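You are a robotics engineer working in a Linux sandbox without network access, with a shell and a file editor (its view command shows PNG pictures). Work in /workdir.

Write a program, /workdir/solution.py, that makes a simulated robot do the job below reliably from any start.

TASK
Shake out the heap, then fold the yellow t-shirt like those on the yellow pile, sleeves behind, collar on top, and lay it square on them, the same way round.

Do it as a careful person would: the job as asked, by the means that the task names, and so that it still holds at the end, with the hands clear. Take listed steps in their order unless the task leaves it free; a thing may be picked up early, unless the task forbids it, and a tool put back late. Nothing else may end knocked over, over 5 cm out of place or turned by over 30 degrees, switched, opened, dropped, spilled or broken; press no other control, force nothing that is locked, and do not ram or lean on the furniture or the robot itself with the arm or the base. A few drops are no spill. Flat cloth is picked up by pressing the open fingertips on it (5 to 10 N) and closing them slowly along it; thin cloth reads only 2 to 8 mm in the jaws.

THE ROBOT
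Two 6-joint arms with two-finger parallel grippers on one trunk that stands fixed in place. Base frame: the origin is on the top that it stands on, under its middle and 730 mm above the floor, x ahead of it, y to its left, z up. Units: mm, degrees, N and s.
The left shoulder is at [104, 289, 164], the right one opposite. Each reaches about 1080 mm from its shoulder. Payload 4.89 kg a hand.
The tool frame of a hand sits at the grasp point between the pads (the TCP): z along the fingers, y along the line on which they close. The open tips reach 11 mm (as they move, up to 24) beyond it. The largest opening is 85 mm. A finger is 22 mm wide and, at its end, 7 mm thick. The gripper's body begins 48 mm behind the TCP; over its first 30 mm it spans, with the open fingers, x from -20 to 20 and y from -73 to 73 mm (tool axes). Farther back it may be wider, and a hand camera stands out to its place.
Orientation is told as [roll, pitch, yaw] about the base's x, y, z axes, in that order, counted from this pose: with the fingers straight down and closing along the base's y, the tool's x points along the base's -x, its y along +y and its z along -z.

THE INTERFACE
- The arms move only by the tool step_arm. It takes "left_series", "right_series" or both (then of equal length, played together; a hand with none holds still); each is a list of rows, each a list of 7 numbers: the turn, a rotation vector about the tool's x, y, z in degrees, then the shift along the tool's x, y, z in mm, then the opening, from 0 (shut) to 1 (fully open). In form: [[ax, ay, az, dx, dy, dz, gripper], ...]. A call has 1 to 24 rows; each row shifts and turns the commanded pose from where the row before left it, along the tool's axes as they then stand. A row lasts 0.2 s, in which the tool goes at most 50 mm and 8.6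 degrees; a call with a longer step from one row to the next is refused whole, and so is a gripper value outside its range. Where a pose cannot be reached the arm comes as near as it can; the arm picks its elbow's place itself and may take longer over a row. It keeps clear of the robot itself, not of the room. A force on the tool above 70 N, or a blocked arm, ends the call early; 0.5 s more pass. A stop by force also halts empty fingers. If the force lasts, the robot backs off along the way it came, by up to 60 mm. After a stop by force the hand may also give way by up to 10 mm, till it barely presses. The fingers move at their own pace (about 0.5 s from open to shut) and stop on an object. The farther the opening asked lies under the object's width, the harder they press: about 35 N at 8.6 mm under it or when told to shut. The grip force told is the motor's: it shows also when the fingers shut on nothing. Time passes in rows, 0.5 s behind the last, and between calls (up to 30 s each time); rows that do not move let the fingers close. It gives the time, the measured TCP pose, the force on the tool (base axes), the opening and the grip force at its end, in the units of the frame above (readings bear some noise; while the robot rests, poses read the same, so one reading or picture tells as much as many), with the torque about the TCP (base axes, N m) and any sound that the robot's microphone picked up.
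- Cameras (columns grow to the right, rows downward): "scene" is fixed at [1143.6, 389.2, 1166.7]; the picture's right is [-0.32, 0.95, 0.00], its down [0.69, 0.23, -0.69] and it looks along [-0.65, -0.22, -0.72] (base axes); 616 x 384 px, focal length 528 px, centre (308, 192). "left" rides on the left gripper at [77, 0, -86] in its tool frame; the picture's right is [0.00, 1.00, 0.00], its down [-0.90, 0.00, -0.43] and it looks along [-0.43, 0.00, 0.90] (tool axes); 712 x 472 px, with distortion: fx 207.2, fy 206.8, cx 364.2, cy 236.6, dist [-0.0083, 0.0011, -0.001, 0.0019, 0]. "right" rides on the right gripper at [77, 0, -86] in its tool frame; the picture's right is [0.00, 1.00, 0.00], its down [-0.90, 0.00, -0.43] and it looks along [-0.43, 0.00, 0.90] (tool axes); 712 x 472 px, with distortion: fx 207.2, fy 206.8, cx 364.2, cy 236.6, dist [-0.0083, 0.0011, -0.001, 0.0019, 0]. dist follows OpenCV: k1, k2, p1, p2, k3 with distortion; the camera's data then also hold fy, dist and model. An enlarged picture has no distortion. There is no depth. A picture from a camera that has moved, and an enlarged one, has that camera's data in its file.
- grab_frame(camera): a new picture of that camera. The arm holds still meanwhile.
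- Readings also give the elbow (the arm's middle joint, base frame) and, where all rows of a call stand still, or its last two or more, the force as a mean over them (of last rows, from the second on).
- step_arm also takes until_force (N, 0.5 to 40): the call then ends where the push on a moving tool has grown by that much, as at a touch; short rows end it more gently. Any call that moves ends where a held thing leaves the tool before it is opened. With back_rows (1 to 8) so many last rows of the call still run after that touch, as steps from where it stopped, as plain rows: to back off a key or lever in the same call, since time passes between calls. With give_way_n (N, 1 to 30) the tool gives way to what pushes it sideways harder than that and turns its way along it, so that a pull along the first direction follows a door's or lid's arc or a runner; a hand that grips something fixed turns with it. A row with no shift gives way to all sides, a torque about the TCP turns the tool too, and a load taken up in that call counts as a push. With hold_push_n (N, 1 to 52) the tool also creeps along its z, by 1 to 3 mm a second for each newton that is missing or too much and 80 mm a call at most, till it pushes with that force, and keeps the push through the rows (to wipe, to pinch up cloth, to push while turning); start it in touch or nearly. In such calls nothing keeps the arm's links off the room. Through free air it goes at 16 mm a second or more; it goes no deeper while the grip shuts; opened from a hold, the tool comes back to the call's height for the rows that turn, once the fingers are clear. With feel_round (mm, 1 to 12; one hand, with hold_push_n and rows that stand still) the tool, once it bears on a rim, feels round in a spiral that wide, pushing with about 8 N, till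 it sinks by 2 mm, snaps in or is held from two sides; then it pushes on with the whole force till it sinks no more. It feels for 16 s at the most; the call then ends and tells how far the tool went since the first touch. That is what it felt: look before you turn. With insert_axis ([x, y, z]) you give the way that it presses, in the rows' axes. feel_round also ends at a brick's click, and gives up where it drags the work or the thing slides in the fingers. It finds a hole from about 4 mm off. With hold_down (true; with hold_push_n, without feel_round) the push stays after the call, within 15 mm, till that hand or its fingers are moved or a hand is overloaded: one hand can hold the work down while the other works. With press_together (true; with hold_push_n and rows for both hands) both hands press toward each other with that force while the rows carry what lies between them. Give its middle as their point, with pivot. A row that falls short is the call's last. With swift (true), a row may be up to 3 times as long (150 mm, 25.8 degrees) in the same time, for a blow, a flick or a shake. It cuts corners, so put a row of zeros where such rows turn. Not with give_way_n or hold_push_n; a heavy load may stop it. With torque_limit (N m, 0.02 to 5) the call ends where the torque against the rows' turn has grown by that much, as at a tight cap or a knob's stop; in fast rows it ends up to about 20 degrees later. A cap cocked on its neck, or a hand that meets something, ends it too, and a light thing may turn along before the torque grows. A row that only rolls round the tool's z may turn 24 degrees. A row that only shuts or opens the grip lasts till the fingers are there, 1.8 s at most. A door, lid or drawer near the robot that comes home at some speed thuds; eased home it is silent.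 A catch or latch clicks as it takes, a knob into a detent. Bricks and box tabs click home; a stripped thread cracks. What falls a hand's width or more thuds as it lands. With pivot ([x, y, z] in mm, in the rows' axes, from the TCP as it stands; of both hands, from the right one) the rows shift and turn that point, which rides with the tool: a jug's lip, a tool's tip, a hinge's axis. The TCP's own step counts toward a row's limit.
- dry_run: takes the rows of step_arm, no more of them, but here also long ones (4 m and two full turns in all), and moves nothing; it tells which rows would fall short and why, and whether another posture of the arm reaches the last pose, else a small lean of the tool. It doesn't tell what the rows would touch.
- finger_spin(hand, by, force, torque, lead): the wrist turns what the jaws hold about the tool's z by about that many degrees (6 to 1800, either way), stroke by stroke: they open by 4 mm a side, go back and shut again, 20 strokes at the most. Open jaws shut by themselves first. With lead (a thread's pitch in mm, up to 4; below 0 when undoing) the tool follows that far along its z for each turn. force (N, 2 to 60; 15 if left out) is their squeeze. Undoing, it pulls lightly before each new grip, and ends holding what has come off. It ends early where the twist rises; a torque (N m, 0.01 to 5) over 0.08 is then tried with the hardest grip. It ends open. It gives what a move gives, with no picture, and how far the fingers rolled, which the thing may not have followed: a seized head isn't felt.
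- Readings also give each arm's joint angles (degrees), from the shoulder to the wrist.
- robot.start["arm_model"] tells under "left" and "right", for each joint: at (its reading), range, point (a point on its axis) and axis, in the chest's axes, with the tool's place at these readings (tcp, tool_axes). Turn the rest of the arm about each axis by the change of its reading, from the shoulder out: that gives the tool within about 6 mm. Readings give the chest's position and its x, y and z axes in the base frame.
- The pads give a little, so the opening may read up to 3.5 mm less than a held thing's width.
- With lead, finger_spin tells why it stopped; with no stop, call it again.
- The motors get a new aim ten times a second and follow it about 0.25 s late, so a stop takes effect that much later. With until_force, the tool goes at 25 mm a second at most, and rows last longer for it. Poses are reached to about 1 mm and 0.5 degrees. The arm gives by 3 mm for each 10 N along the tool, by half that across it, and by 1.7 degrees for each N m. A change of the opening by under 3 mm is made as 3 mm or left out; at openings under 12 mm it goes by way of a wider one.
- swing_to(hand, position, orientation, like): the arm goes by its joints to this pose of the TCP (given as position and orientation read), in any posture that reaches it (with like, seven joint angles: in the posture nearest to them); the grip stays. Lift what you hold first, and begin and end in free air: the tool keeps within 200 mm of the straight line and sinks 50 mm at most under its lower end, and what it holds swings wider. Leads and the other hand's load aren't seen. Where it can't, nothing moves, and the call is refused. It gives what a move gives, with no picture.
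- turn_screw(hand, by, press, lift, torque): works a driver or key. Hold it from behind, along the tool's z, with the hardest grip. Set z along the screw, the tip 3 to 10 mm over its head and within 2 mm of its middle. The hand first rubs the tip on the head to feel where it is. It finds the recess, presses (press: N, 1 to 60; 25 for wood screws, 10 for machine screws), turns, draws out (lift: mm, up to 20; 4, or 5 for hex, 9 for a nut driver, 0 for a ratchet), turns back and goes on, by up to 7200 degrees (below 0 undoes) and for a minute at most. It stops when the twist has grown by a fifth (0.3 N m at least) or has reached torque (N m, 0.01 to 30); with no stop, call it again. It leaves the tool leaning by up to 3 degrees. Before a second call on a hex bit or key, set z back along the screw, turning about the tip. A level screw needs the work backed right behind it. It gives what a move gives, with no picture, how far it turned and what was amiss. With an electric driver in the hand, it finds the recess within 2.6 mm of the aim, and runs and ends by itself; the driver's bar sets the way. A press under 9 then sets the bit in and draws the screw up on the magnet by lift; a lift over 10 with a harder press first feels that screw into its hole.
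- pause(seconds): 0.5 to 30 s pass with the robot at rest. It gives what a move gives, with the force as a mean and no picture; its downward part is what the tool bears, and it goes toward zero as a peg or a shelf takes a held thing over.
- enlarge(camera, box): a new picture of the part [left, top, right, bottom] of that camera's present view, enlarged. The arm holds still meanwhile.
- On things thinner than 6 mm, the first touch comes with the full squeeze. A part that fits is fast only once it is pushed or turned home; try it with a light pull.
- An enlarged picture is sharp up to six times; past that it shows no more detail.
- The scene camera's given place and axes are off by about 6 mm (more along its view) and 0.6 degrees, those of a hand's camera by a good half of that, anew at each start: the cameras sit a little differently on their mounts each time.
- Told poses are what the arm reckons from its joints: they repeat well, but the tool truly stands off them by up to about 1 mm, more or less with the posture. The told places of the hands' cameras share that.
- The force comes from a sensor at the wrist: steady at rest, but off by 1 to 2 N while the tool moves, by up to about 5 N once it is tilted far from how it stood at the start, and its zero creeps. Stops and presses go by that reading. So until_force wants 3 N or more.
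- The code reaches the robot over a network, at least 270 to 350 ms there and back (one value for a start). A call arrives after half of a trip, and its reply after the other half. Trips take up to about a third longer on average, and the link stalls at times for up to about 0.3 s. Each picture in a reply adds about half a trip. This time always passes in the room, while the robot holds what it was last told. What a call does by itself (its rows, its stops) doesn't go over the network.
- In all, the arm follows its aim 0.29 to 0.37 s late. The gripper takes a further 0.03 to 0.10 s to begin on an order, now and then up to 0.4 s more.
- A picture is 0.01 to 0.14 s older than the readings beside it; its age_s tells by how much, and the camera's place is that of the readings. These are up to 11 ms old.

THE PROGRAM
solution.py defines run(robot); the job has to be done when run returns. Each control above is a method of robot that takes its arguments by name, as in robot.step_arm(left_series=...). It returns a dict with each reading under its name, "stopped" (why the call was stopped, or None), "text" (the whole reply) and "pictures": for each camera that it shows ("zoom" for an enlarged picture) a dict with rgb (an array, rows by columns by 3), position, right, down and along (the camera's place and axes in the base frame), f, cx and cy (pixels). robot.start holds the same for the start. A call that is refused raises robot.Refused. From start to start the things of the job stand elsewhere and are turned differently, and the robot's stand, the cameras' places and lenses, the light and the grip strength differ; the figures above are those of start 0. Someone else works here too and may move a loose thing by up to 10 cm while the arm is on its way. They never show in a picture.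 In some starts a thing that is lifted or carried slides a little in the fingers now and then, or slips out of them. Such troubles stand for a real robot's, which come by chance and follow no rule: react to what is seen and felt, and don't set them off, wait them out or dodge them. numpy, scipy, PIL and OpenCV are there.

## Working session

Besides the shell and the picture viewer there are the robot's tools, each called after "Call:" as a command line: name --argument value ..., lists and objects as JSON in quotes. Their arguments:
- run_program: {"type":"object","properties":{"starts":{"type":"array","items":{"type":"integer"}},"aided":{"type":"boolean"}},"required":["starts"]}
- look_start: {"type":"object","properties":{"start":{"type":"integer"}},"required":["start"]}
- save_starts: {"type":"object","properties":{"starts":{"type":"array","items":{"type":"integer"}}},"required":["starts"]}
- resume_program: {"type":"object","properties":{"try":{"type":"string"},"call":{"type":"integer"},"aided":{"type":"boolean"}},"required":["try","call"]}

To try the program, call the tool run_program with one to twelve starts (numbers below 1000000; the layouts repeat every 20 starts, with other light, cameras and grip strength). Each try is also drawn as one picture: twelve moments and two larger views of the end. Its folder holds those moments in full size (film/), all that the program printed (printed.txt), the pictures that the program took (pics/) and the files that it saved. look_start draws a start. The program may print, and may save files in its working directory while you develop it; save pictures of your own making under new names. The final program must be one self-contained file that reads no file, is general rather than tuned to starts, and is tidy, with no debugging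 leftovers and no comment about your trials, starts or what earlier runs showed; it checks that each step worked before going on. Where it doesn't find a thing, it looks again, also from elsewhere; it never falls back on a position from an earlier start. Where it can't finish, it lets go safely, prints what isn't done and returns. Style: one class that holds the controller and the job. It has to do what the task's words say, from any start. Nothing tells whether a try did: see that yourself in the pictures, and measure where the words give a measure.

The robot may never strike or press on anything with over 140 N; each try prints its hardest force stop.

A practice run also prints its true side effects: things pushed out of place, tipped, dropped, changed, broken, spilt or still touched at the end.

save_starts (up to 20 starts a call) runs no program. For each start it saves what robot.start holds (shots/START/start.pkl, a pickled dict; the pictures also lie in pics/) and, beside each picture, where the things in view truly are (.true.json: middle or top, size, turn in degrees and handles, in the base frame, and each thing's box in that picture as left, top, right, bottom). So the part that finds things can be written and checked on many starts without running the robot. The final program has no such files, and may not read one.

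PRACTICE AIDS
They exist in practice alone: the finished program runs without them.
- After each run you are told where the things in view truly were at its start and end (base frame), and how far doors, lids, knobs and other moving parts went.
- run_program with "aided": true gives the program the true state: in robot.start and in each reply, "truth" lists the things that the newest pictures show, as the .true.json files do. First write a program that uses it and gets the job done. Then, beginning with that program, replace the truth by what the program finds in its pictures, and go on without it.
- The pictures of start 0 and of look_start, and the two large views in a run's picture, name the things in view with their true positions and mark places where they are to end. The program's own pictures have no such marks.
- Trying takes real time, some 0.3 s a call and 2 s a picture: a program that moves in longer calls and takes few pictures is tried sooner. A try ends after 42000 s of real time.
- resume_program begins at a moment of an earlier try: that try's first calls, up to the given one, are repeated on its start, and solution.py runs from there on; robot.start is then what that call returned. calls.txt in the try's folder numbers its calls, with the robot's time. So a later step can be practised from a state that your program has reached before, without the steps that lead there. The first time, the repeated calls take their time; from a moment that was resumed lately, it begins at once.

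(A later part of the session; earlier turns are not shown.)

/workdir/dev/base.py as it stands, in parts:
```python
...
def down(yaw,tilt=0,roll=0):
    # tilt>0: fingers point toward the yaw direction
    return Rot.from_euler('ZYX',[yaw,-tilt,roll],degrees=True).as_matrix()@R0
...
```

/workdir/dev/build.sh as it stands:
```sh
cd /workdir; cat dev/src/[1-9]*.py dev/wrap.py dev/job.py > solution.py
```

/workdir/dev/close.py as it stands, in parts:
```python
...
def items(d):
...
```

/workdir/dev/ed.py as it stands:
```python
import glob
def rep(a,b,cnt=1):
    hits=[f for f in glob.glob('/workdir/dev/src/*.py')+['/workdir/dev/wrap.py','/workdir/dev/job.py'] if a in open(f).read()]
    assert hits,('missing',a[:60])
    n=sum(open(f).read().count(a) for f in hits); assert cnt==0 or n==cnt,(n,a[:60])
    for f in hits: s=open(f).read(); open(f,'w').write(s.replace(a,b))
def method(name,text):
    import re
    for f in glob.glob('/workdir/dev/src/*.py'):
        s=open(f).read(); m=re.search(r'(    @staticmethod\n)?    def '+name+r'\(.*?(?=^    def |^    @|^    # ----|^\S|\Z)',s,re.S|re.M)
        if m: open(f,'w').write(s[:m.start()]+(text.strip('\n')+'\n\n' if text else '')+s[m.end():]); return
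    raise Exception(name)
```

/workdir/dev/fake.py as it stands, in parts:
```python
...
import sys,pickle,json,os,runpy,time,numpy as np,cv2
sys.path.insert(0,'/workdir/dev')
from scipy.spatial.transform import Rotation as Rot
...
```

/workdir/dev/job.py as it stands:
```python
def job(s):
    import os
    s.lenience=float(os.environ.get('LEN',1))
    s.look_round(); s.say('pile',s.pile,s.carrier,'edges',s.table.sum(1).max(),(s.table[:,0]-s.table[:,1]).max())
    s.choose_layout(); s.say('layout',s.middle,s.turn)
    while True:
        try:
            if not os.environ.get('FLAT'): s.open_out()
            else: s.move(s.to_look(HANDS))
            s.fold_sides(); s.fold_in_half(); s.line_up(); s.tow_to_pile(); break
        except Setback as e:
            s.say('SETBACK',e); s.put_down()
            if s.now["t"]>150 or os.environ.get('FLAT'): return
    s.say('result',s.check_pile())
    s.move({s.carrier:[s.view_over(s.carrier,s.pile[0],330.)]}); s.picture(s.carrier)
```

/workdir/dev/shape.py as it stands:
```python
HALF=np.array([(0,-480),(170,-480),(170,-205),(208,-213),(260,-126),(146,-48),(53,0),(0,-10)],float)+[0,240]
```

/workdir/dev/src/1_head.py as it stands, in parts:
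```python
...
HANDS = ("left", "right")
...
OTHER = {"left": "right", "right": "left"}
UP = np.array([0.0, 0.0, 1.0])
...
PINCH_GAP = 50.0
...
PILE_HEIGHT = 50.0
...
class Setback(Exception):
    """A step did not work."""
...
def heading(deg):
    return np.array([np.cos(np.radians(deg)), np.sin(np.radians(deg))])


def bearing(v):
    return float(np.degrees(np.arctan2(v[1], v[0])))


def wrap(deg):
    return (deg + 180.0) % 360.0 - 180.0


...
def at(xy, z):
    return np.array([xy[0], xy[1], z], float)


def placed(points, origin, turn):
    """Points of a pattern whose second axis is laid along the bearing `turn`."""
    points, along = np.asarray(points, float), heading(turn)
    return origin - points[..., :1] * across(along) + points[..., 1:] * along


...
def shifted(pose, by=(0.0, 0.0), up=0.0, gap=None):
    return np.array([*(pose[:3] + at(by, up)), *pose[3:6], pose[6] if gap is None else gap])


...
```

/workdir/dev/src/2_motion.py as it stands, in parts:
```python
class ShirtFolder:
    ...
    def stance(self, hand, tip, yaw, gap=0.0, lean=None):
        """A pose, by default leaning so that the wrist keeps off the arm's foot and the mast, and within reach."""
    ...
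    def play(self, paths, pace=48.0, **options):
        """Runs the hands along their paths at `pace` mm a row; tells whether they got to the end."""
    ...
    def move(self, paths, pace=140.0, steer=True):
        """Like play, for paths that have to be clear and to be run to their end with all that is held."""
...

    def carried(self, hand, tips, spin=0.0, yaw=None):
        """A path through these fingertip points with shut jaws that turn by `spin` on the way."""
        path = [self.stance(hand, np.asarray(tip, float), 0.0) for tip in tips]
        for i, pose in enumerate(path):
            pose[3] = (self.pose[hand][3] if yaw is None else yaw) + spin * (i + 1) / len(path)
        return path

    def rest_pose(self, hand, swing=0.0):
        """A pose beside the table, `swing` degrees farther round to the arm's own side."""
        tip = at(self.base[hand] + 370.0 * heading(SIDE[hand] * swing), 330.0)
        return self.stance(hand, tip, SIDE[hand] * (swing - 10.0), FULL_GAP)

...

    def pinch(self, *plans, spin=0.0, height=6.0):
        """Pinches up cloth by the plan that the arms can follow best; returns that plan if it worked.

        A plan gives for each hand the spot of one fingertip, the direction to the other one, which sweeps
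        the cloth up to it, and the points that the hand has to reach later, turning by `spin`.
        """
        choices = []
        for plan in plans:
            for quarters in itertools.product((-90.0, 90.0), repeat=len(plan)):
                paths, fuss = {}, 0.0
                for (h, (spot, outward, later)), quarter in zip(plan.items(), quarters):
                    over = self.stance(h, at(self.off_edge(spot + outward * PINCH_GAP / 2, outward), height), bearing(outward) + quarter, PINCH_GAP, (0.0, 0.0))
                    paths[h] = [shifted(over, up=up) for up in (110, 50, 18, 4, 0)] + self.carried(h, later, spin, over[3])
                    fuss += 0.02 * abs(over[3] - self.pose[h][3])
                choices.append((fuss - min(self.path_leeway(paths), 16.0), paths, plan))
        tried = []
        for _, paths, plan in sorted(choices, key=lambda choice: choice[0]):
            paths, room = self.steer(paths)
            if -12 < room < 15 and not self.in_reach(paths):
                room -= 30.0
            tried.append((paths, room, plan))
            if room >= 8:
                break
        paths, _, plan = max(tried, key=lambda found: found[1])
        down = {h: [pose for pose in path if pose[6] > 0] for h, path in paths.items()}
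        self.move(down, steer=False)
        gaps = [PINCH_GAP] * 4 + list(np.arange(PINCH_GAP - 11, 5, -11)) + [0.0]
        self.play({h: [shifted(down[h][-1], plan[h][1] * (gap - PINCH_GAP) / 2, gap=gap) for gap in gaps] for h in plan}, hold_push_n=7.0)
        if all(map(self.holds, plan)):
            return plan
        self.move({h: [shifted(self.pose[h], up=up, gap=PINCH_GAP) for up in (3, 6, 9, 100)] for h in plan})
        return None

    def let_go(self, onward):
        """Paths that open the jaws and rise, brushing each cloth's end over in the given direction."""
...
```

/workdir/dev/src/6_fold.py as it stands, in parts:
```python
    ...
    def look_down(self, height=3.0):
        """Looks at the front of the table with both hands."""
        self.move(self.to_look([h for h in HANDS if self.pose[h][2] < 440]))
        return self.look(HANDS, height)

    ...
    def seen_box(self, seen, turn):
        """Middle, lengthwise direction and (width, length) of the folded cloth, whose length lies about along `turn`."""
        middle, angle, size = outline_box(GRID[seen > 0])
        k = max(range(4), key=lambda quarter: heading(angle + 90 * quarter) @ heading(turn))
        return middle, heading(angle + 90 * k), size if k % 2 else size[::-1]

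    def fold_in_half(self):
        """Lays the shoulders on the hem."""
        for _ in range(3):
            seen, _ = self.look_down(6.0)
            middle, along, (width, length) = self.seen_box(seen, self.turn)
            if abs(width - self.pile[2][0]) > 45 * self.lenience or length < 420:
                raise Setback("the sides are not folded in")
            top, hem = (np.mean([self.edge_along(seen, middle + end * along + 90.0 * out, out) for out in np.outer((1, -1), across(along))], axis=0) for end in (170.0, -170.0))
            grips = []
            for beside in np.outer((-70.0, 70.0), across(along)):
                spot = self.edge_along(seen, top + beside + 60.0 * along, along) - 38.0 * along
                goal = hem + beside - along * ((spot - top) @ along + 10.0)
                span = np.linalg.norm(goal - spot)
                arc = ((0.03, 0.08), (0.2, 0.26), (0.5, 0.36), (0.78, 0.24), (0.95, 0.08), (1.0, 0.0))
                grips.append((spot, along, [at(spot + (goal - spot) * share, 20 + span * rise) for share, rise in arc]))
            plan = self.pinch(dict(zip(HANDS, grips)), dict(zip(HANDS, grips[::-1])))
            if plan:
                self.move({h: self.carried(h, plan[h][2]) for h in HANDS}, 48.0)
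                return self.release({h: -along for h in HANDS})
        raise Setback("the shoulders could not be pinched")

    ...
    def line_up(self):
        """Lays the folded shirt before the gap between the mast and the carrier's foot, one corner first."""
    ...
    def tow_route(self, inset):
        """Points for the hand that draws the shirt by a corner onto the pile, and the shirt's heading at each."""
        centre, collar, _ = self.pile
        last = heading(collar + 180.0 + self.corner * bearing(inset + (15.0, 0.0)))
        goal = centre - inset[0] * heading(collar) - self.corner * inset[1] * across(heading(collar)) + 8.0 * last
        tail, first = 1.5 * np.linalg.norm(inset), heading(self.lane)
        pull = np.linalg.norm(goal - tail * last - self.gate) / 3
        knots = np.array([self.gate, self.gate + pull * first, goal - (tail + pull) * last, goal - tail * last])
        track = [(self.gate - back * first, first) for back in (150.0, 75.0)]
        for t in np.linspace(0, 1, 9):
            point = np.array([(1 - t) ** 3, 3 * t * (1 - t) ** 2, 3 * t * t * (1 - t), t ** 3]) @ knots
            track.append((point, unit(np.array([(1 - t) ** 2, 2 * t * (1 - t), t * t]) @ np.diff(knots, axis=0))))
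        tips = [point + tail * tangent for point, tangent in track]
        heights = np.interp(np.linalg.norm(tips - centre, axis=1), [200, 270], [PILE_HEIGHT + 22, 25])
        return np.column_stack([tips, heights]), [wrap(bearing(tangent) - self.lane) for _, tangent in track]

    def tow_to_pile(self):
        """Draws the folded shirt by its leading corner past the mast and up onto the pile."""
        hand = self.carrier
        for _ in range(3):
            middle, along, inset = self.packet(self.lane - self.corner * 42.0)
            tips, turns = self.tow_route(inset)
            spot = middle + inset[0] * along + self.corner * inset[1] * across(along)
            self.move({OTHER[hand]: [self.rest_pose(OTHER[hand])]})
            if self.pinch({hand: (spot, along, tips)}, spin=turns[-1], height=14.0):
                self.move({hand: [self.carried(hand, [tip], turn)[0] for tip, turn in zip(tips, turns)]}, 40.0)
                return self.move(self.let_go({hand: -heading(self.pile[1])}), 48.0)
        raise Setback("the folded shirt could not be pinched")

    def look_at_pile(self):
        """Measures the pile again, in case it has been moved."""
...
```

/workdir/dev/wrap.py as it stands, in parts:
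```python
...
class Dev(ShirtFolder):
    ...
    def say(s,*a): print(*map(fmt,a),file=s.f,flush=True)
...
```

View /workdir/runs/018_start6/film.png

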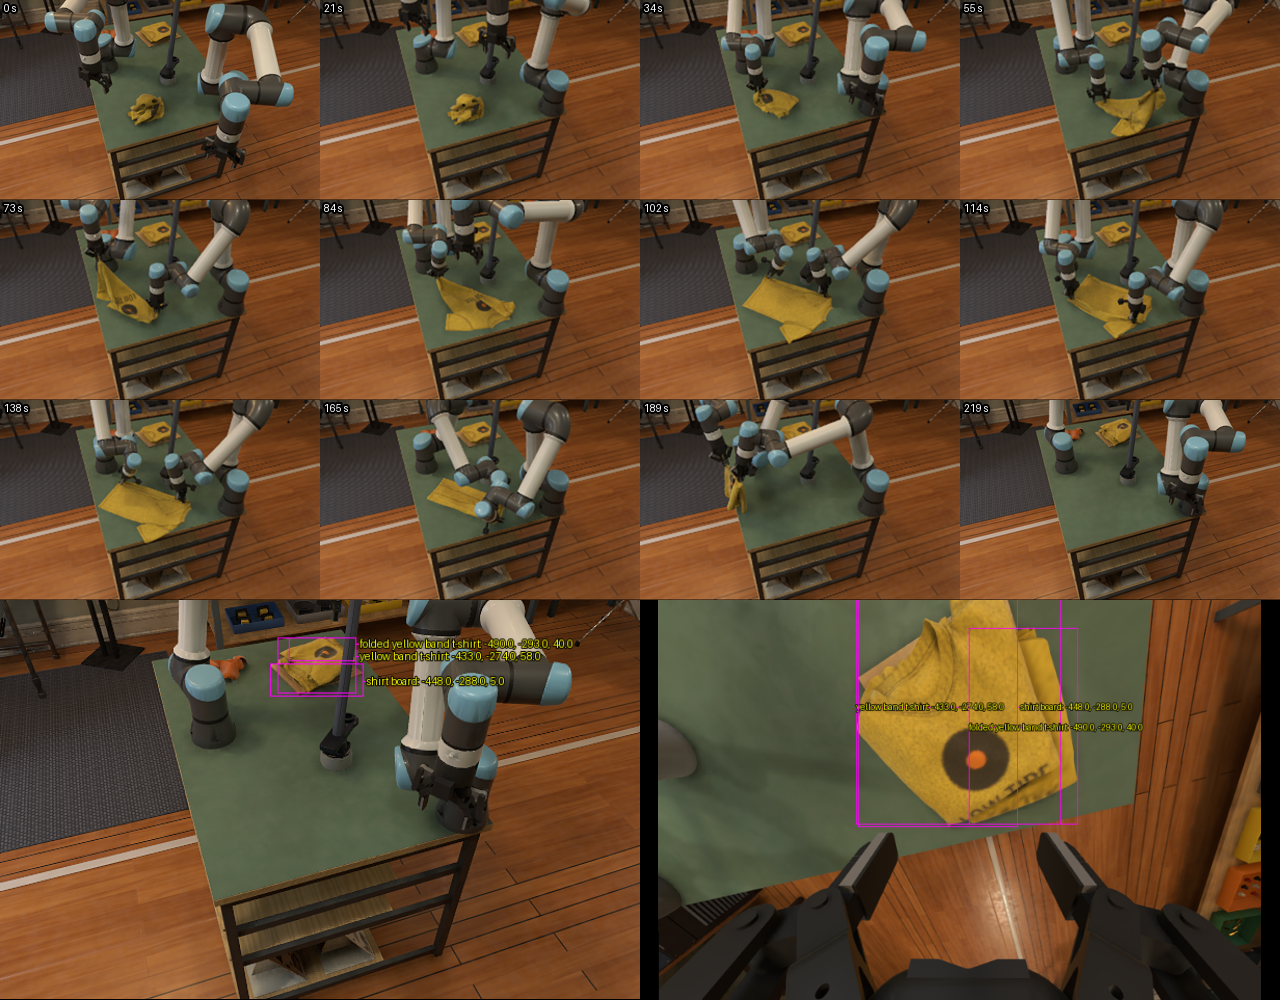

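```bash
cd /workdir/dev; cat > /tmp/e.py <<'E'
import sys; sys.path.insert(0,'/workdir/dev')
from ed import *
method('carried','''
    def carried(self, hand, tips, spin=0.0, yaw=None):
        """A path through these fingertip points with shut jaws that turn by `spin` on the way, or as a list of turns tells."""
        path = [self.stance(hand, np.asarray(tip, float), 0.0) for tip in tips]
        for pose, turn in zip(path, spin if np.ndim(spin) else np.linspace(0, spin, len(path) + 1)[1:]):
            pose[3] = (self.pose[hand][3] if yaw is None else yaw) + turn
        return path
''')
rep("def pinch(self, *plans, spin=0.0, height=6.0):","def pinch(self, *plans, spin=0.0, height=6.0, scoop=0.0):")
rep("""        the cloth up to it, and the points that the hand has to reach later, turning by `spin`.
""","""        the cloth up to it, and the points that the hand has to reach later, turning by `spin`.
        Tilted by `scoop` degrees, the sweeping finger runs lower and so catches all layers of a thick edge.
""")
rep("bearing(outward) + quarter, PINCH_GAP, (0.0, 0.0))","bearing(outward) + quarter, PINCH_GAP, -scoop * outward)")
rep("""        self.play({h: [shifted(down[h][-1], plan[h][1] * (gap - PINCH_GAP) / 2, gap=gap) for gap in gaps] for h in plan}, hold_push_n=7.0)
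""","""        level, rise = heading(scoop) / 2
        self.play({h: [shifted(down[h][-1], plan[h][1] * level * (gap - PINCH_GAP), rise * (PINCH_GAP - gap), gap) for gap in gaps] for h in plan}, hold_push_n=7.0)
""")
rep("along) - 38.0 * along\n                goal","along) - 25.0 * along\n                goal")
method('packet','')
method('line_up','''
    def swing_route(self, middle, along, inset):
        """Ways of the crease's corners that swing the folded shirt before the gap between the mast and the carrier's foot."""
        way = self.lane - self.corner * bearing(inset + (15.0, 0.0))
        start, end = middle - 60.0 * along, self.gate - 145.0 * heading(self.lane) - 60.0 * heading(way)
        shares = np.linspace(0, 1, 8)
        turns = wrap(way - bearing(along)) * shares ** (1 + np.linalg.norm(end - start) / 120)
        corners = {self.carrier: (-self.corner * inset[1], inset[0] + 60.0), OTHER[self.carrier]: (self.corner * inset[1], inset[0] + 60.0)}
        return {h: [at(placed(corner, start + (end - start) * share, bearing(along) + turn), 22.0) for share, turn in zip(shares, turns)] for h, corner in corners.items()}, turns
''')
rep("""        heights = np.interp(np.linalg.norm(tips - centre, axis=1), [200, 270], [PILE_HEIGHT + 22, 25])
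        return np.column_stack([tips, heights]), [wrap(bearing(tangent) - self.lane) for _, tangent in track]
""","""        heights = np.interp(np.linalg.norm(tips - goal, axis=1), [0, 110, 300, 400], PILE_HEIGHT + np.array([22, 42, 48, -25]))
        return list(np.column_stack([tips, heights])), [wrap(bearing(tangent) - self.lane) for _, tangent in track]
""")
method('tow_to_pile','''
    def lay_on_pile(self):
        """Swings the folded shirt round by its crease, then draws it by one corner past the mast and up onto the pile."""
        hand, helper = self.carrier, OTHER[self.carrier]
        for _ in range(3):
            middle, along, size = self.seen_box(self.look_down(15.0)[0], self.turn)
            if np.abs(size - self.pile[2]).max() > 45 * self.lenience:
                raise Setback("the shirt is not folded to the pile's size")
            inset = size[::-1] / 2 - (32.0, 22.0)
            (swing, turns), (tow, bends) = self.swing_route(middle, along, inset), self.tow_route(inset)
            later = {hand: [swing[hand][-1]] * 2 + tow, helper: [swing[helper][-1] + 80 * UP, self.rest_pose(helper)[:3]]}
            if self.pinch({h: (swing[h][0][:2], along, swing[h] + later[h]) for h in HANDS}, spin=[*turns, *(turns[-1] + [0, 0, *bends])], height=16.0, scoop=9.0):
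                self.move({h: self.carried(h, swing[h], turns) for h in HANDS}, 20.0)
                self.move(self.let_go({helper: 0.6 * heading(bearing(along) + turns[-1])}), 48.0)
                self.move({helper: [self.rest_pose(helper)]})
                self.move({hand: self.carried(hand, tow, bends)}, 36.0)
                return self.move(self.let_go({hand: -heading(self.pile[1])}), 48.0)
        raise Setback("the folded shirt could not be pinched")
''')
rep("s.line_up(); s.tow_to_pile(); break","s.look_at_pile(); s.say('pile',s.pile,s.carrier); s.lay_on_pile(); break")
E
python3 /tmp/e.py; sh build.sh; cat fake.py
```

```text
# a crude stand-in (one-layer cloth, no self collision) to catch plain mistakes before spending simulator time
import sys,pickle,json,os,runpy,time,numpy as np,cv2
sys.path.insert(0,'/workdir/dev')
from scipy.spatial.transform import Rotation as Rot
from scipy.sparse import coo_matrix
from scipy.sparse.csgraph import dijkstra
from cam import project
R0=np.diag([-1.,1,-1])
HALF=np.array([(0,-240),(170,-240),(170,70),(215,40),(265,140),(165,222),(60,240),(0,225)],float)
exec(open('/workdir/dev/shape.py').read()) if os.path.exists('/workdir/dev/shape.py') else None
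def reach(gap): return 11+57*(np.sqrt(1-(gap/114-0.1045)**2)-0.766)
def rot2(a): c,s=np.cos(np.radians(a)),np.sin(np.radians(a)); return np.array([[c,-s],[s,c]])
class Fake:
    class Refused(Exception): pass
    def __init__(s,n,aided=True):
        s.rng=np.random.default_rng(n); n%=20; s.aided=aided
        st=pickle.load(open(f'/workdir/shots/{n}/start.pkl','rb')); t=json.load(open(f'/workdir/shots/{n}/pics/000_scene.true.json'))['things'][0]
        s.cams={k:dict(v) for k,v in st['pictures'].items()}; s.s={k:v for k,v in st.items() if k!='pictures'}
        s.pose={h:(np.array(st[h+'_position'],float),R0.copy()) for h in('left','right')}; s.gap={h:85. for h in s.pose}; s.held={}; s.t=0.; s.k=0; s.cand={}
        corner,ang={0:((610,-55),45),1:((600,-50),45),2:((690,-10),45),3:((680,-10),45),4:((610,-50),45),5:((640,40),45),7:((580,10),-45),9:((640,-30),-45),10:((570,0),45),12:((690,-20),45),14:((590,0),45),17:((610,-10),45),18:((680,15),45),8:((690,0),45),11:((680,0),45)}.get(n,((610,-45),45))
        s.A=rot2(ang); s.c=np.array(corner,float); s.sg=1 if ang>0 else -1
        s.pile=s.c+s.A@([-927,585] if ang>0 else [-927,-215]); s.pileyaw=ang-90+s.rng.uniform(-6,6)
        poly=np.vstack([HALF,(HALF*[-1,1])[-2:0:-1]]).astype(np.float32); g=22.
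        I,J=np.meshgrid(np.arange(-14,15),np.arange(-13,14),indexing='ij'); U=np.stack([I*g,J*g],-1)
        d=np.array([[cv2.pointPolygonTest(poly,tuple(map(float,u)),True) for u in r] for r in U]); ok=d>-13
        idx=np.where(ok,np.cumsum(ok).reshape(ok.shape)-1,-1); s.U=U[ok].copy(); I,J=I[ok],J[ok]
        dense=np.vstack([np.linspace(poly[i],poly[(i+1)%len(poly)],80) for i in range(len(poly))])
        for i in np.where(d[ok]<9)[0]: s.U[i]=dense[np.linalg.norm(dense-s.U[i],axis=1).argmin()]
        s.key=[int(np.linalg.norm(s.U-k,axis=1).argmin()) for k in (HALF[1],HALF[1]*[-1,1],HALF[4],HALF[4]*[-1,1],HALF[-1])]
        P=np.pad(idx,2,constant_values=-1); sh=lambda a,b:P[2+a:P.shape[0]-2+a,2+b:P.shape[1]-2+b][ok]; me=np.arange(len(s.U)); s.groups=[]
        for a,b,k in((1,0,1),(0,1,1),(1,1,.6),(1,-1,.6),(2,0,.05),(0,2,.05)):
            o=sh(a,b); col=((I if a else J)//max(abs(a),abs(b)))%2
            for c in(0,1):
                m=(o>=0)&(col==c); s.groups.append((me[m],o[m],np.linalg.norm(s.U[me[m]]-s.U[o[m]],axis=1),k))
        T=np.vstack([np.stack([me,sh(1,0),sh(1,1)],1),np.stack([me,sh(1,1),sh(0,1)],1)]); s.T=T[(T>=0).all(1)]
        e=[np.concatenate([g[i] for g in s.groups[:8]]) for i in range(3)]; s.geo=dijkstra(coo_matrix((e[2]+1e-6,(e[0],e[1])),shape=(len(me),)*2),directed=False)
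        s.geo=np.minimum(s.geo,np.linalg.norm(s.U[:,None]-s.U[None],axis=2)*1.02)
        r=np.linalg.norm(s.U,axis=1); th=np.arctan2(s.U[:,1],s.U[:,0])+s.rng.uniform(0,6); rr=r*(0.33+0.12*np.sin(5*th+r/60))
        s.X=np.stack([t['centre'][0]+rr*np.cos(th),t['centre'][1]+rr*np.sin(th),np.maximum(2,125-r*0.6)],1); s.V=np.zeros_like(s.X); s.awake=False; s.stamp=-r/1000
        if os.environ.get('FLAT'):
            sd=1; a=sd*85+s.rng.uniform(-5,5); u=s.U*[(-1 if os.environ['FLAT']=='down' else 1),1]; s.X=np.c_[u@rot2(a-90).T+[235,-20],np.full(len(u),2.)]
        s.start=s.reply(list(s.cams))
    def floor(s,X):
        l=(X[:,:2]-s.c)@s.A; on=(l[:,0]<0)&(l[:,0]>-1280)&(l[:,1]*s.sg>0)&(l[:,1]*s.sg<800); z=np.where(on&(X[:,2]>-25),2.,-728.)
        l=(X[:,:2]-s.pile)@rot2(s.pileyaw); return np.where((abs(l[:,0])<113)&(abs(l[:,1])<101)&(X[:,2]>30),52.,z)
    def advance(s,new,T=0.2):
        n=int(T/0.004); old=dict(s.pose); s.pose=dict(old,**new); s.t+=T
        if not s.awake: return
        X,V,dt=s.X,s.V,0.004; w=np.ones(len(X))
        for h,(i,_) in s.held.items(): w[i]=0
        G=[(a,b,L,(k*w[a]/np.maximum(w[a]+w[b],1e-9))[:,None],(k*w[b]/np.maximum(w[a]+w[b],1e-9))[:,None]) for a,b,L,k in s.groups]
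        for k in range(1,n+1):
            X0=X.copy(); V[:,2]-=9810*dt; V*=0.975; X=X+V*dt; fl=s.floor(X0)
            for h,(i,loc) in s.held.items():
                X[i]=(old[h][0]+loc@old[h][1].T)*(1-k/n)+(s.pose[h][0]+loc@s.pose[h][1].T)*k/n
                d=X-X[i[0]]; r=np.linalg.norm(d,axis=1)+1e-9; X=X-d*(w*np.maximum(0,r-s.geo[i[0]]-6)/r)[:,None]
            for a,b,L,wa,wb in G:
                d=X[b]-X[a]; r=np.sqrt((d*d).sum(1))+1e-9; d*=(1-L/r)[:,None]; X[a]+=wa*d; X[b]-=wb*d
            pen=np.maximum(fl-X[:,2],0)*w; X[:,2]+=pen; d=(X-X0)[:,:2]; r=np.linalg.norm(d,axis=1)+1e-9; X[:,:2]-=d*np.minimum(1,1.5*pen/r)[:,None]
            V=(X-X0)/dt
        s.stamp=np.where(X[:,2]>fl+14,s.t+X[:,2]/1e4,s.stamp); s.X,s.V=X,V
        if not s.held and abs(V).max()<25: s.awake=False
    def grip(s,h,g):
        p,R=s.pose[h]; loc=(s.X-p)@R
        if g<s.gap[h]-1 and h not in s.held:
            m=np.where((abs(loc[:,0])<17)&(abs(loc[:,1])<s.gap[h]/2+6)&(loc[:,2]>-30)&(loc[:,2]<reach(g)+6))[0]; s.cand[h]=np.union1d(s.cand.get(h,[]),m).astype(int)
            if g<8:
                m=s.cand.pop(h)
                if len(m): m=m[np.argsort(abs(loc[m,1]))]; l=loc[m]*[1,0.1,0]; l[:,2]=np.minimum(22,8+abs(loc[m,1])*0.5); s.held[h]=(m,l); s.awake=True
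        if g>s.gap[h]+1: s.cand.pop(h,None)
        if g>12 and h in s.held: del s.held[h]
        s.gap[h]=g
    def step_arm(s,left_series=None,right_series=None,**k):
        ser={h:r for h,r in(('left',left_series),('right',right_series)) if r}; lim=3 if k.get('swift') else 1; n=len(next(iter(ser.values()))); stopped=None
        assert n<=24 and all(len(r)==n for r in ser.values())
        for i in range(n):
            new={}
            for h,rs in ser.items():
                r=rs[i]; assert np.linalg.norm(r[3:6])<=50*lim and np.linalg.norm(r[:3])<=8.6*lim and 0<=r[6]<=1,r
                p,R=s.pose[h]; p=p+R@r[3:6]; R=R@Rot.from_rotvec(r[:3],degrees=True).as_matrix(); tip=p+R[:,2]*reach(r[6]*85); fl=s.floor(np.array([[tip[0],tip[1],100]]))[0]
                if k.get('hold_push_n'): p=p+R[:,2]*np.clip((tip[2]-fl)/-R[2,2],-20,4)
                elif k.get('until_force') and tip[2]<fl: p=p+[0,0,fl-tip[2]]; stopped='touch: the force on the tool changed by as much as was asked'
                elif tip[2]<fl-6: print('FAKE: rammed',h,tip.round())
                new[h]=(p,R)
            if k.get('until_force') and len(s.held)==2:
                geo=s.geo[s.held['left'][0][0],s.held['right'][0][0]]-5; d0=np.linalg.norm(s.pose['left'][0]-s.pose['right'][0]); d1=np.linalg.norm(new['left'][0]-new['right'][0])
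                if d1>geo: f=np.clip((geo-d0)/(d1-d0),0,1); new={h:(s.pose[h][0]*(1-f)+f*new[h][0],new[h][1]) for h in new}; stopped='force'
            s.advance(new)
            for h,rs in ser.items(): s.grip(h,rs[i][6]*85)
            if stopped: break
        s.advance({},0.4); s.t+=0.5; return s.reply([],stopped)
    def dry_run(s,**k): s.t+=0.35; return dict(s.reply([]),text="every row is in reach")
    def pause(s,seconds): s.advance({},seconds); return s.reply([])
    def grab_frame(s,camera): s.t+=0.45; return s.reply([camera])
    def reply(s,cams,stopped=None):
        r=dict(s.s); r.update(t=round(s.t,1),stopped=stopped,text='',pictures={c:s.render(c) for c in cams})
        for h,(p,R) in s.pose.items():
            r[h+'_position']=p.round(1).tolist(); r[h+'_orientation']=Rot.from_matrix(R@R0.T).as_euler('xyz',degrees=True).tolist(); r[h+'_finger_gap']=4. if h in s.held else round(s.gap[h],1); r[h+'_contact_force']=[0,0,0.]
        if s.aided: r['truth']=[dict(name='yellow band t-shirt',centre=s.X.mean(0).round().tolist(),own_corners=s.X[s.key[:4]].round().tolist(),neck=s.X[s.key[4]].round().tolist(),lies_open=0,top_z=s.X[:,2].max())]
        return r
    def render(s,c):
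        p=dict(s.cams[c]); H,W=p['rgb'].shape[:2]
        if c!='scene':
            P,R=s.pose[c]; p.update(position=P+R@[77,0,-86.],right=R@[0,1.,0],down=R@[-.9024,0,-.431],along=R@[-.431,0,.9024],dist=np.zeros(5))
        u,v=np.meshgrid(np.arange(W),np.arange(H)); D=p['along']+((u-p['cx'])/p['f'])[...,None]*p['right']+((v-p['cy'])/p.get('fy',p['f']))[...,None]*p['down']
        hit=lambda z:(p['position'][:2]+D[...,:2]*((z-p['position'][2])/np.minimum(D[...,2:],-1e-6)))
        im=np.zeros((H,W,3),np.uint8); im[:]=(180,108,58); l=(hit(0)-s.c)@s.A
        im[(l[...,0]<0)&(l[...,0]>-1280)&(l[...,1]*s.sg>0)&(l[...,1]*s.sg<800)]=(98,116,86); im[np.linalg.norm(hit(0),axis=-1)<48]=(110,110,110)
        l=(hit(9)-s.pile)@rot2(s.pileyaw); im[(abs(l[...,0])<140)&(abs(l[...,1])<115)]=(175,140,90)
        for z in(15,32,50): l=(hit(z)-s.pile)@rot2(s.pileyaw); im[(abs(l[...,0])<113)&(abs(l[...,1])<101)]=(120+z,95+z,35)
        r=np.hypot(l[...,0]+40,l[...,1]); im[r<46]=(58,48,36); im[r<14]=(200,100,35)
        uv=project(p,s.X); Z=s.X[:,2]+np.argsort(np.argsort(s.stamp))/len(s.X)*8; Q=np.c_[s.X[:,:2],Z][s.T]; N=np.cross(Q[:,1]-Q[:,0],Q[:,2]-Q[:,0]); N/=np.linalg.norm(N,axis=1)[:,None]+1e-9
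        to=p['position']-Q.mean(1); front=(N*to).sum(1)>0; m=s.U[s.T].mean(1); r=np.hypot(m[:,0],m[:,1]-70)
        for i in np.argsort(Q[:,:,2].mean(1)):
            q=uv[s.T[i]]
            if abs(q).max()<3000: cv2.fillConvexPoly(im,(q*16).astype(np.int32),tuple((np.array((200,100,35) if front[i] and r[i]<14 else (58,48,36) if front[i] and r[i]<46 else (190,150,45))*(0.7+0.3*abs(N[i,2]))).tolist()),shift=4)
        if c!='scene':
            o=(85-s.gap[c])*0.85
            for sg in(1,-1): cv2.fillPoly(im,[np.array([(364+sg*x,y) for x,y in((76-o,274),(95-o,274),(140-o,335),(200-o/2,340),(340,472),(0,472),(0,395),(100-o,395),(105-o,365))],np.int32)],(35,33,30))
        p['rgb']=np.clip(im+s.rng.normal(0,2,im.shape),0,255).astype(np.uint8); s.k+=1; cv2.imwrite(f'f{s.k:03d}_{c}.png',p['rgb'][...,::-1]); return p
if __name__=='__main__':
    for n in sys.argv[1:]:
        d=f'/tmp/fake/{n}'; os.system(f'rm -rf {d}; mkdir -p {d}'); os.chdir(d); t0=time.time(); f=Fake(int(n))
        runpy.run_path(os.environ.get('PROG','/workdir/solution.py'))['run'](f); t=open('log.txt').read().splitlines() if os.path.exists('log.txt') else []
        l=(f.X[:,:2]-f.pile)@rot2(f.pileyaw)
        print(n,f'sim {f.t:.0f}s real {time.time()-t0:.0f}s box',l.min(0).round(),l.max(0).round(),[x.strip() for x in t if x.startswith('   path') or 'CRASH' in x or 'STOPPED' in x])
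```

```bash
cd /workdir/dev; nproc; for n in 0 3 7 9 10 11; do (LEN=2.5 FLAT=up python3 fake.py $n 2>&1 | cut -c1-100 > /tmp/f$n.txt) & done; wait; for n in 0 3 7 9 10 11; do cat /tmp/f$n.txt; sed -n '/view .* lay_on_pile/,$p' /tmp/fake/$n/log.txt | cut -c1-170 | grep -v truth; done
```

```text
2
0 sim 99s real 34s box [-109.  -84.] [184. 213.] ['path lay_on_pile (-2.40,left mast,{l:[109,-65,28,
    view 4 lay_on_pile
    box [235,-151] 88 [179,220]
[24|75.1] lay_on_pile   l[306,-50,16,-182,-24,-8] F0 g50.0/0 r[171,-46,16,-2,-12,-9] F0 g50.0/0
[24|77.8] lay_on_pile PINCH  l[297,-78,2,-182,-24,-8] F0 g4.0/0 r[166,-73,2,-2,-12,-9] F0 g4.0/0
[26|82.3] lay_on_pile   l[134,-78,22,-118,-17,-9] F0 g4.0/0 r[71,-198,22,62,-1,-27] F0 g4.0/0
   path lay_on_pile (-2.40,left mast,{l:[109,-65,28,-118,-17,-9,50] r:[71,-198,22,62,-1,-27,0]}) 0.0s
[27|84.6] lay_on_pile   l[108,-64,102,-118,-22,-19] F0 g50.0/0
[28|86.7] lay_on_pile   l[430,420,330,-10,0,0] F0 g85.0/0
[31|93.5] lay_on_pile   r[-570,-288,72,45,0,0] F0 g4.0/0
[32|95.6] lay_on_pile   r[-605,-253,147,45,0,0] F0 g50.0/0
[32|97.3] check_pile   r[-494,-237,385,120,2,-3] F0 g85.0/0
result ([-425,-283],-37,[258,250])
[33|99.0] job   r[-494,-237,215,120,2,-3] F0 g85.0/0
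3 sim 96s real 35s box [-132. -118.] [139. 120.] []
    view 4 lay_on_pile
    box [272,-144] 90 [196,221]
    dry True
[25|72.7] lay_on_pile   l[348,-40,16,-180,-12,-9] F0 g50.0/0 r[196,-40,16,0,0,-9] F0 g50.0/0
[25|75.4] lay_on_pile PINCH  l[344,-68,2,-180,-12,-9] F0 g4.0/0 r[196,-68,2,0,0,-9] F0 g4.0/0
[27|79.7] lay_on_pile   l[143,-69,22,-121,-9,4] F0 g4.0/0 r[65,-199,22,59,8,-13] F0 g4.0/0
[28|82.2] lay_on_pile   l[117,-54,101,-121,-9,4] F0 g50.0/0
[29|84.1] lay_on_pile   l[430,420,330,-10,0,0] F0 g85.0/0
[31|89.8] lay_on_pile   r[-505,-233,72,37,0,0] F0 g4.0/0
[32|91.9] lay_on_pile   r[-535,-193,147,37,0,0] F0 g50.0/0
[32|93.6] check_pile   r[-424,-192,385,120,2,-3] F0 g85.0/0
result ([-380,-253],39,[247,227])
[33|95.3] job   r[-424,-192,215,120,2,-3] F0 g85.0/0
7 sim 106s real 37s box [-122. -124.] [126. 227.] ['path fold_in_half (-17,both arms,{l:[240,236,56,
    view 4 lay_on_pile
    box [208,-126] 94 [210,217]
[27|76.5] lay_on_pile   l[118,-31,16,4,-23,-11] F0 g50.0/0 r[284,-19,16,4,-35,-11] F0 g50.0/0
[27|79.2] lay_on_pile PINCH  l[112,-59,2,4,-23,-11] F0 g4.0/0 r[273,-48,2,4,-35,-11] F0 g4.0/0
[30|86.2] lay_on_pile   l[59,181,22,40,0,22] F0 g4.0/0 r[187,287,22,40,-35,-8] F0 g4.0/0
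[31|88.3] lay_on_pile   r[168,310,104,40,-35,-8] F0 g50.0/0
[33|91.6] lay_on_pile   r[430,-420,330,10,0,0] F0 g85.0/0
[35|99.6] lay_on_pile   l[-228,634,72,-47,-10,34] F0 g4.0/0
   path lay_on_pile (-1.21,left arm,{l:[-193,667,80,-47,-10,34,50] r:[430,-420,330,10,0,0,85]}) 0.0s
[35|101.7] lay_on_pile   l[-191,668,154,-47,-10,34] F0 g50.0/0
[35|103.4] check_pile   l[-262,453,385,-120,2,3] F0 g85.0/0
result None
[35|105.1] job   l[-262,453,215,-120,2,3] F0 g85.0/0
9 sim 100s real 36s box [-136.  -93.] [132. 233.] []
    view 4 lay_on_pile
    box [256,-138] 90 [187,217]
    dry True
[25|71.6] lay_on_pile   l[184,-37,16,0,0,-9] F0 g50.0/0 r[328,-37,16,0,-12,-9] F0 g50.0/0
[25|74.3] lay_on_pile PINCH  l[184,-64,2,0,0,-9] F0 g4.0/0 r[324,-64,2,0,-12,-9] F0 g4.0/0
[28|81.3] lay_on_pile   l[67,180,22,44,10,11] F0 g4.0/0 r[170,280,22,44,-23,0] F0 g4.0/0
[30|83.8] lay_on_pile   r[149,301,104,44,-40,-16] F0 g50.0/0
[30|85.9] lay_on_pile   r[430,-420,330,10,0,0] F0 g85.0/0
[33|93.7] lay_on_pile   l[-163,586,72,-45,22,26] F0 g4.0/0
[34|96.0] lay_on_pile   l[-127,621,161,-45,13,35] F0 g50.0/0
[34|97.7] check_pile   l[-202,413,385,-120,2,3] F0 g85.0/0
result None
[34|99.5] job   l[-202,413,215,-120,2,3] F0 g85.0/0
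10 sim 100s real 35s box [-116. -101.] [157. 147.] ['path fold_in_half (-19,both arms,{l:[245,233,24
    view 4 lay_on_pile
    box [210,-128] 90 [191,213]
[26|75.4] lay_on_pile   l[284,-29,16,-180,-36,-9] F0 g50.0/0 r[136,-29,16,0,-24,-9] F0 g50.0/0
[26|78.1] lay_on_pile PINCH  l[271,-57,2,-180,-36,-9] F0 g4.0/0 r[128,-56,2,0,-24,-9] F0 g4.0/0
[28|83.2] lay_on_pile   l[146,-73,22,-121,-7,4] F0 g4.0/0 r[69,-199,22,59,7,-13] F0 g4.0/0
   path lay_on_pile (5,left mast,{l:[122,-58,27,-121,-7,4,50] r:[69,-199,22,59,7,-13,0]}) 0.0s
[29|85.3] lay_on_pile   l[120,-57,101,-121,-7,4] F0 g50.0/0
[30|87.2] lay_on_pile   l[430,420,330,-10,0,0] F0 g85.0/0
[33|94.0] lay_on_pile   r[-611,-258,72,54,0,0] F0 g4.0/0
[33|96.1] lay_on_pile   r[-652,-229,147,54,0,0] F0 g50.0/0
[33|97.6] check_pile   r[-534,-182,385,120,2,-3] F0 g85.0/0
result ([-485,-239],-37,[218,245])
[34|99.3] job   r[-534,-182,215,120,2,-3] F0 g85.0/0
11 sim 96s real 32s box [-105. -100.] [163. 203.] []
    view 4 lay_on_pile
    box [269,-138] 92 [197,215]
[23|72.5] lay_on_pile   l[342,-35,16,-178,-12,-9] F0 g50.0/0 r[189,-40,16,2,0,-9] F0 g50.0/0
[23|75.2] lay_on_pile PINCH  l[339,-62,2,-178,-12,-9] F0 g4.0/0 r[190,-68,2,2,0,-9] F0 g4.0/0
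[25|79.5] lay_on_pile   l[148,-70,22,-122,-7,3] F0 g4.0/0 r[67,-200,22,58,8,-13] F0 g4.0/0
[25|82.0] lay_on_pile   l[123,-54,101,-122,-7,3] F0 g50.0/0
[26|83.9] lay_on_pile   l[430,420,330,-10,0,0] F0 g85.0/0
[29|89.6] lay_on_pile   r[-505,-240,72,44,0,0] F0 g4.0/0
[29|91.7] lay_on_pile   r[-540,-204,147,44,0,0] F0 g50.0/0
[30|93.4] check_pile   r[-424,-182,385,120,2,-3] F0 g85.0/0
result None
[31|95.1] job   r[-424,-182,215,120,2,-3] F0 g85.0/0
```

```bash
cd /workdir; ls runs/018_start6/pics | tr '\n' ' '; cat dev/pileview.py dev/cam.py; cat runs/018_start6/printed.txt | head; df -h . | tail -1
```

```text
000_left.json 000_left.png 000_right.json 000_right.png 000_scene.json 000_scene.png 002_left.json 002_left.png 003_right.json 003_right.png 006_left.json 006_left.png 007_right.json 007_right.png 009_right.json 009_right.png 015_left.json 015_left.png 016_right.json 016_right.png 024_left.json 024_left.png 032_right.json 032_right.png 041_left.json 041_left.png 051_left.json 051_left.png 064_left.json 064_left.png 065_right.json 065_right.png 075_left.json 075_left.png 076_right.json 076_right.png 085_left.json 085_left.png 086_right.json 086_right.png 094_left.json 094_left.png 095_right.json 095_right.png 105_left.json 105_left.png 106_right.json 106_right.png 115_left.json 115_left.png 116_right.json 116_right.png 125_right.json 125_right.png 127_right.json 127_right.png import sys,glob,json,numpy as np,cv2
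from PIL import Image
sys.path.insert(0,'/workdir/dev'); from cam import load,project
def pileview(f,c,ang,size,z=66,px=1.4,r=190):
    p=load(f); a=np.radians(ang); up=np.array([np.cos(a),np.sin(a)]); rt=np.array([up[1],-up[0]]); n=int(2*r*px); g=(np.arange(n)-n/2)/px
    P=np.array(c)+g[None,:,None]*rt-g[:,None,None]*up; uv=project(p,np.dstack([P,np.full((n,n),z)]).reshape(-1,3)).reshape(n,n,2).astype(np.float32)
    im=cv2.remap(np.ascontiguousarray(p['rgb']),uv[...,0],uv[...,1],cv2.INTER_CUBIC)
    for m,col in((0,(0,0,255)),(25,(255,0,0))):
        h=(np.array(size)/2+m)*px; cv2.rectangle(im,tuple((n/2-h).astype(int)),tuple((n/2+h).astype(int)),col,1)
    return im
if __name__=='__main__':
    c=eval(sys.argv[1]); Image.fromarray(np.hstack([pileview(f.split(':')[0],c[:2],c[2],c[3:5],float((f+':66').split(':')[1])) for f in sys.argv[2:]])).save('/workdir/pics/a.png')
import numpy as np, cv2, json, pickle
def project(pic,P):
    P=np.asarray(P,float); d=P-np.asarray(pic['position'])
    z=d@np.asarray(pic['along']); x=d@np.asarray(pic['right'])/z; y=d@np.asarray(pic['down'])/z
    if 'dist' in pic and pic['dist'] is not None:
        k1,k2,p1,p2,k3=pic['dist']; r=x*x+y*y; g=1+k1*r+k2*r*r+k3*r**3
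        x,y=x*g+2*p1*x*y+p2*(r+2*x*x), y*g+p1*(r+2*y*y)+2*p2*x*y
    u=pic['f']*x+pic['cx']; v=pic.get('fy',pic['f'])*y+pic['cy']
    u=np.where(z>1,u,-1e4); v=np.where(z>1,v,-1e4)
    return np.stack([u,v],-1)
def top(pic,x0,x1,y0,y1,s,z=0):
    # image: up = +x, left = +y
    xs=np.arange(x1,x0,-s); ys=np.arange(y1,y0,-s)
    X,Y=np.meshgrid(xs,ys,indexing='ij')
    uv=project(pic,np.stack([X,Y,np.full_like(X,z,dtype=float)],-1)).astype(np.float32)
    return cv2.remap(np.asarray(pic['rgb']),uv[...,0],uv[...,1],cv2.INTER_LINEAR)
def grid(im,x0,x1,y0,y1,s,step=200):
    im=im.copy()
    for x in range(int(np.ceil(x0/step))*step,int(x1)+1,step):
        r=int((x1-x)/s); cv2.line(im,(0,r),(im.shape[1],r),(255,255,255) if x==0 else (140,140,140),1); cv2.putText(im,str(x),(2,r-2),0,0.35,(255,255,0))
    for y in range(int(np.ceil(y0/step))*step,int(y1)+1,step):
        c=int((y1-y)/s); cv2.line(im,(c,0),(c,im.shape[0]),(255,255,255) if y==0 else (140,140,140),1); cv2.putText(im,str(y),(c+2,10),0,0.35,(255,255,0))
    return im
def load(png):
    from PIL import Image
    p=json.load(open(png[:-4]+'.json')); p['rgb']=np.array(Image.open(png).convert('RGB')); return p
def save(name,im):
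    from PIL import Image
    Image.fromarray(im).save(name)
/dev/vda        252G  3.4G   78G   5% /
```

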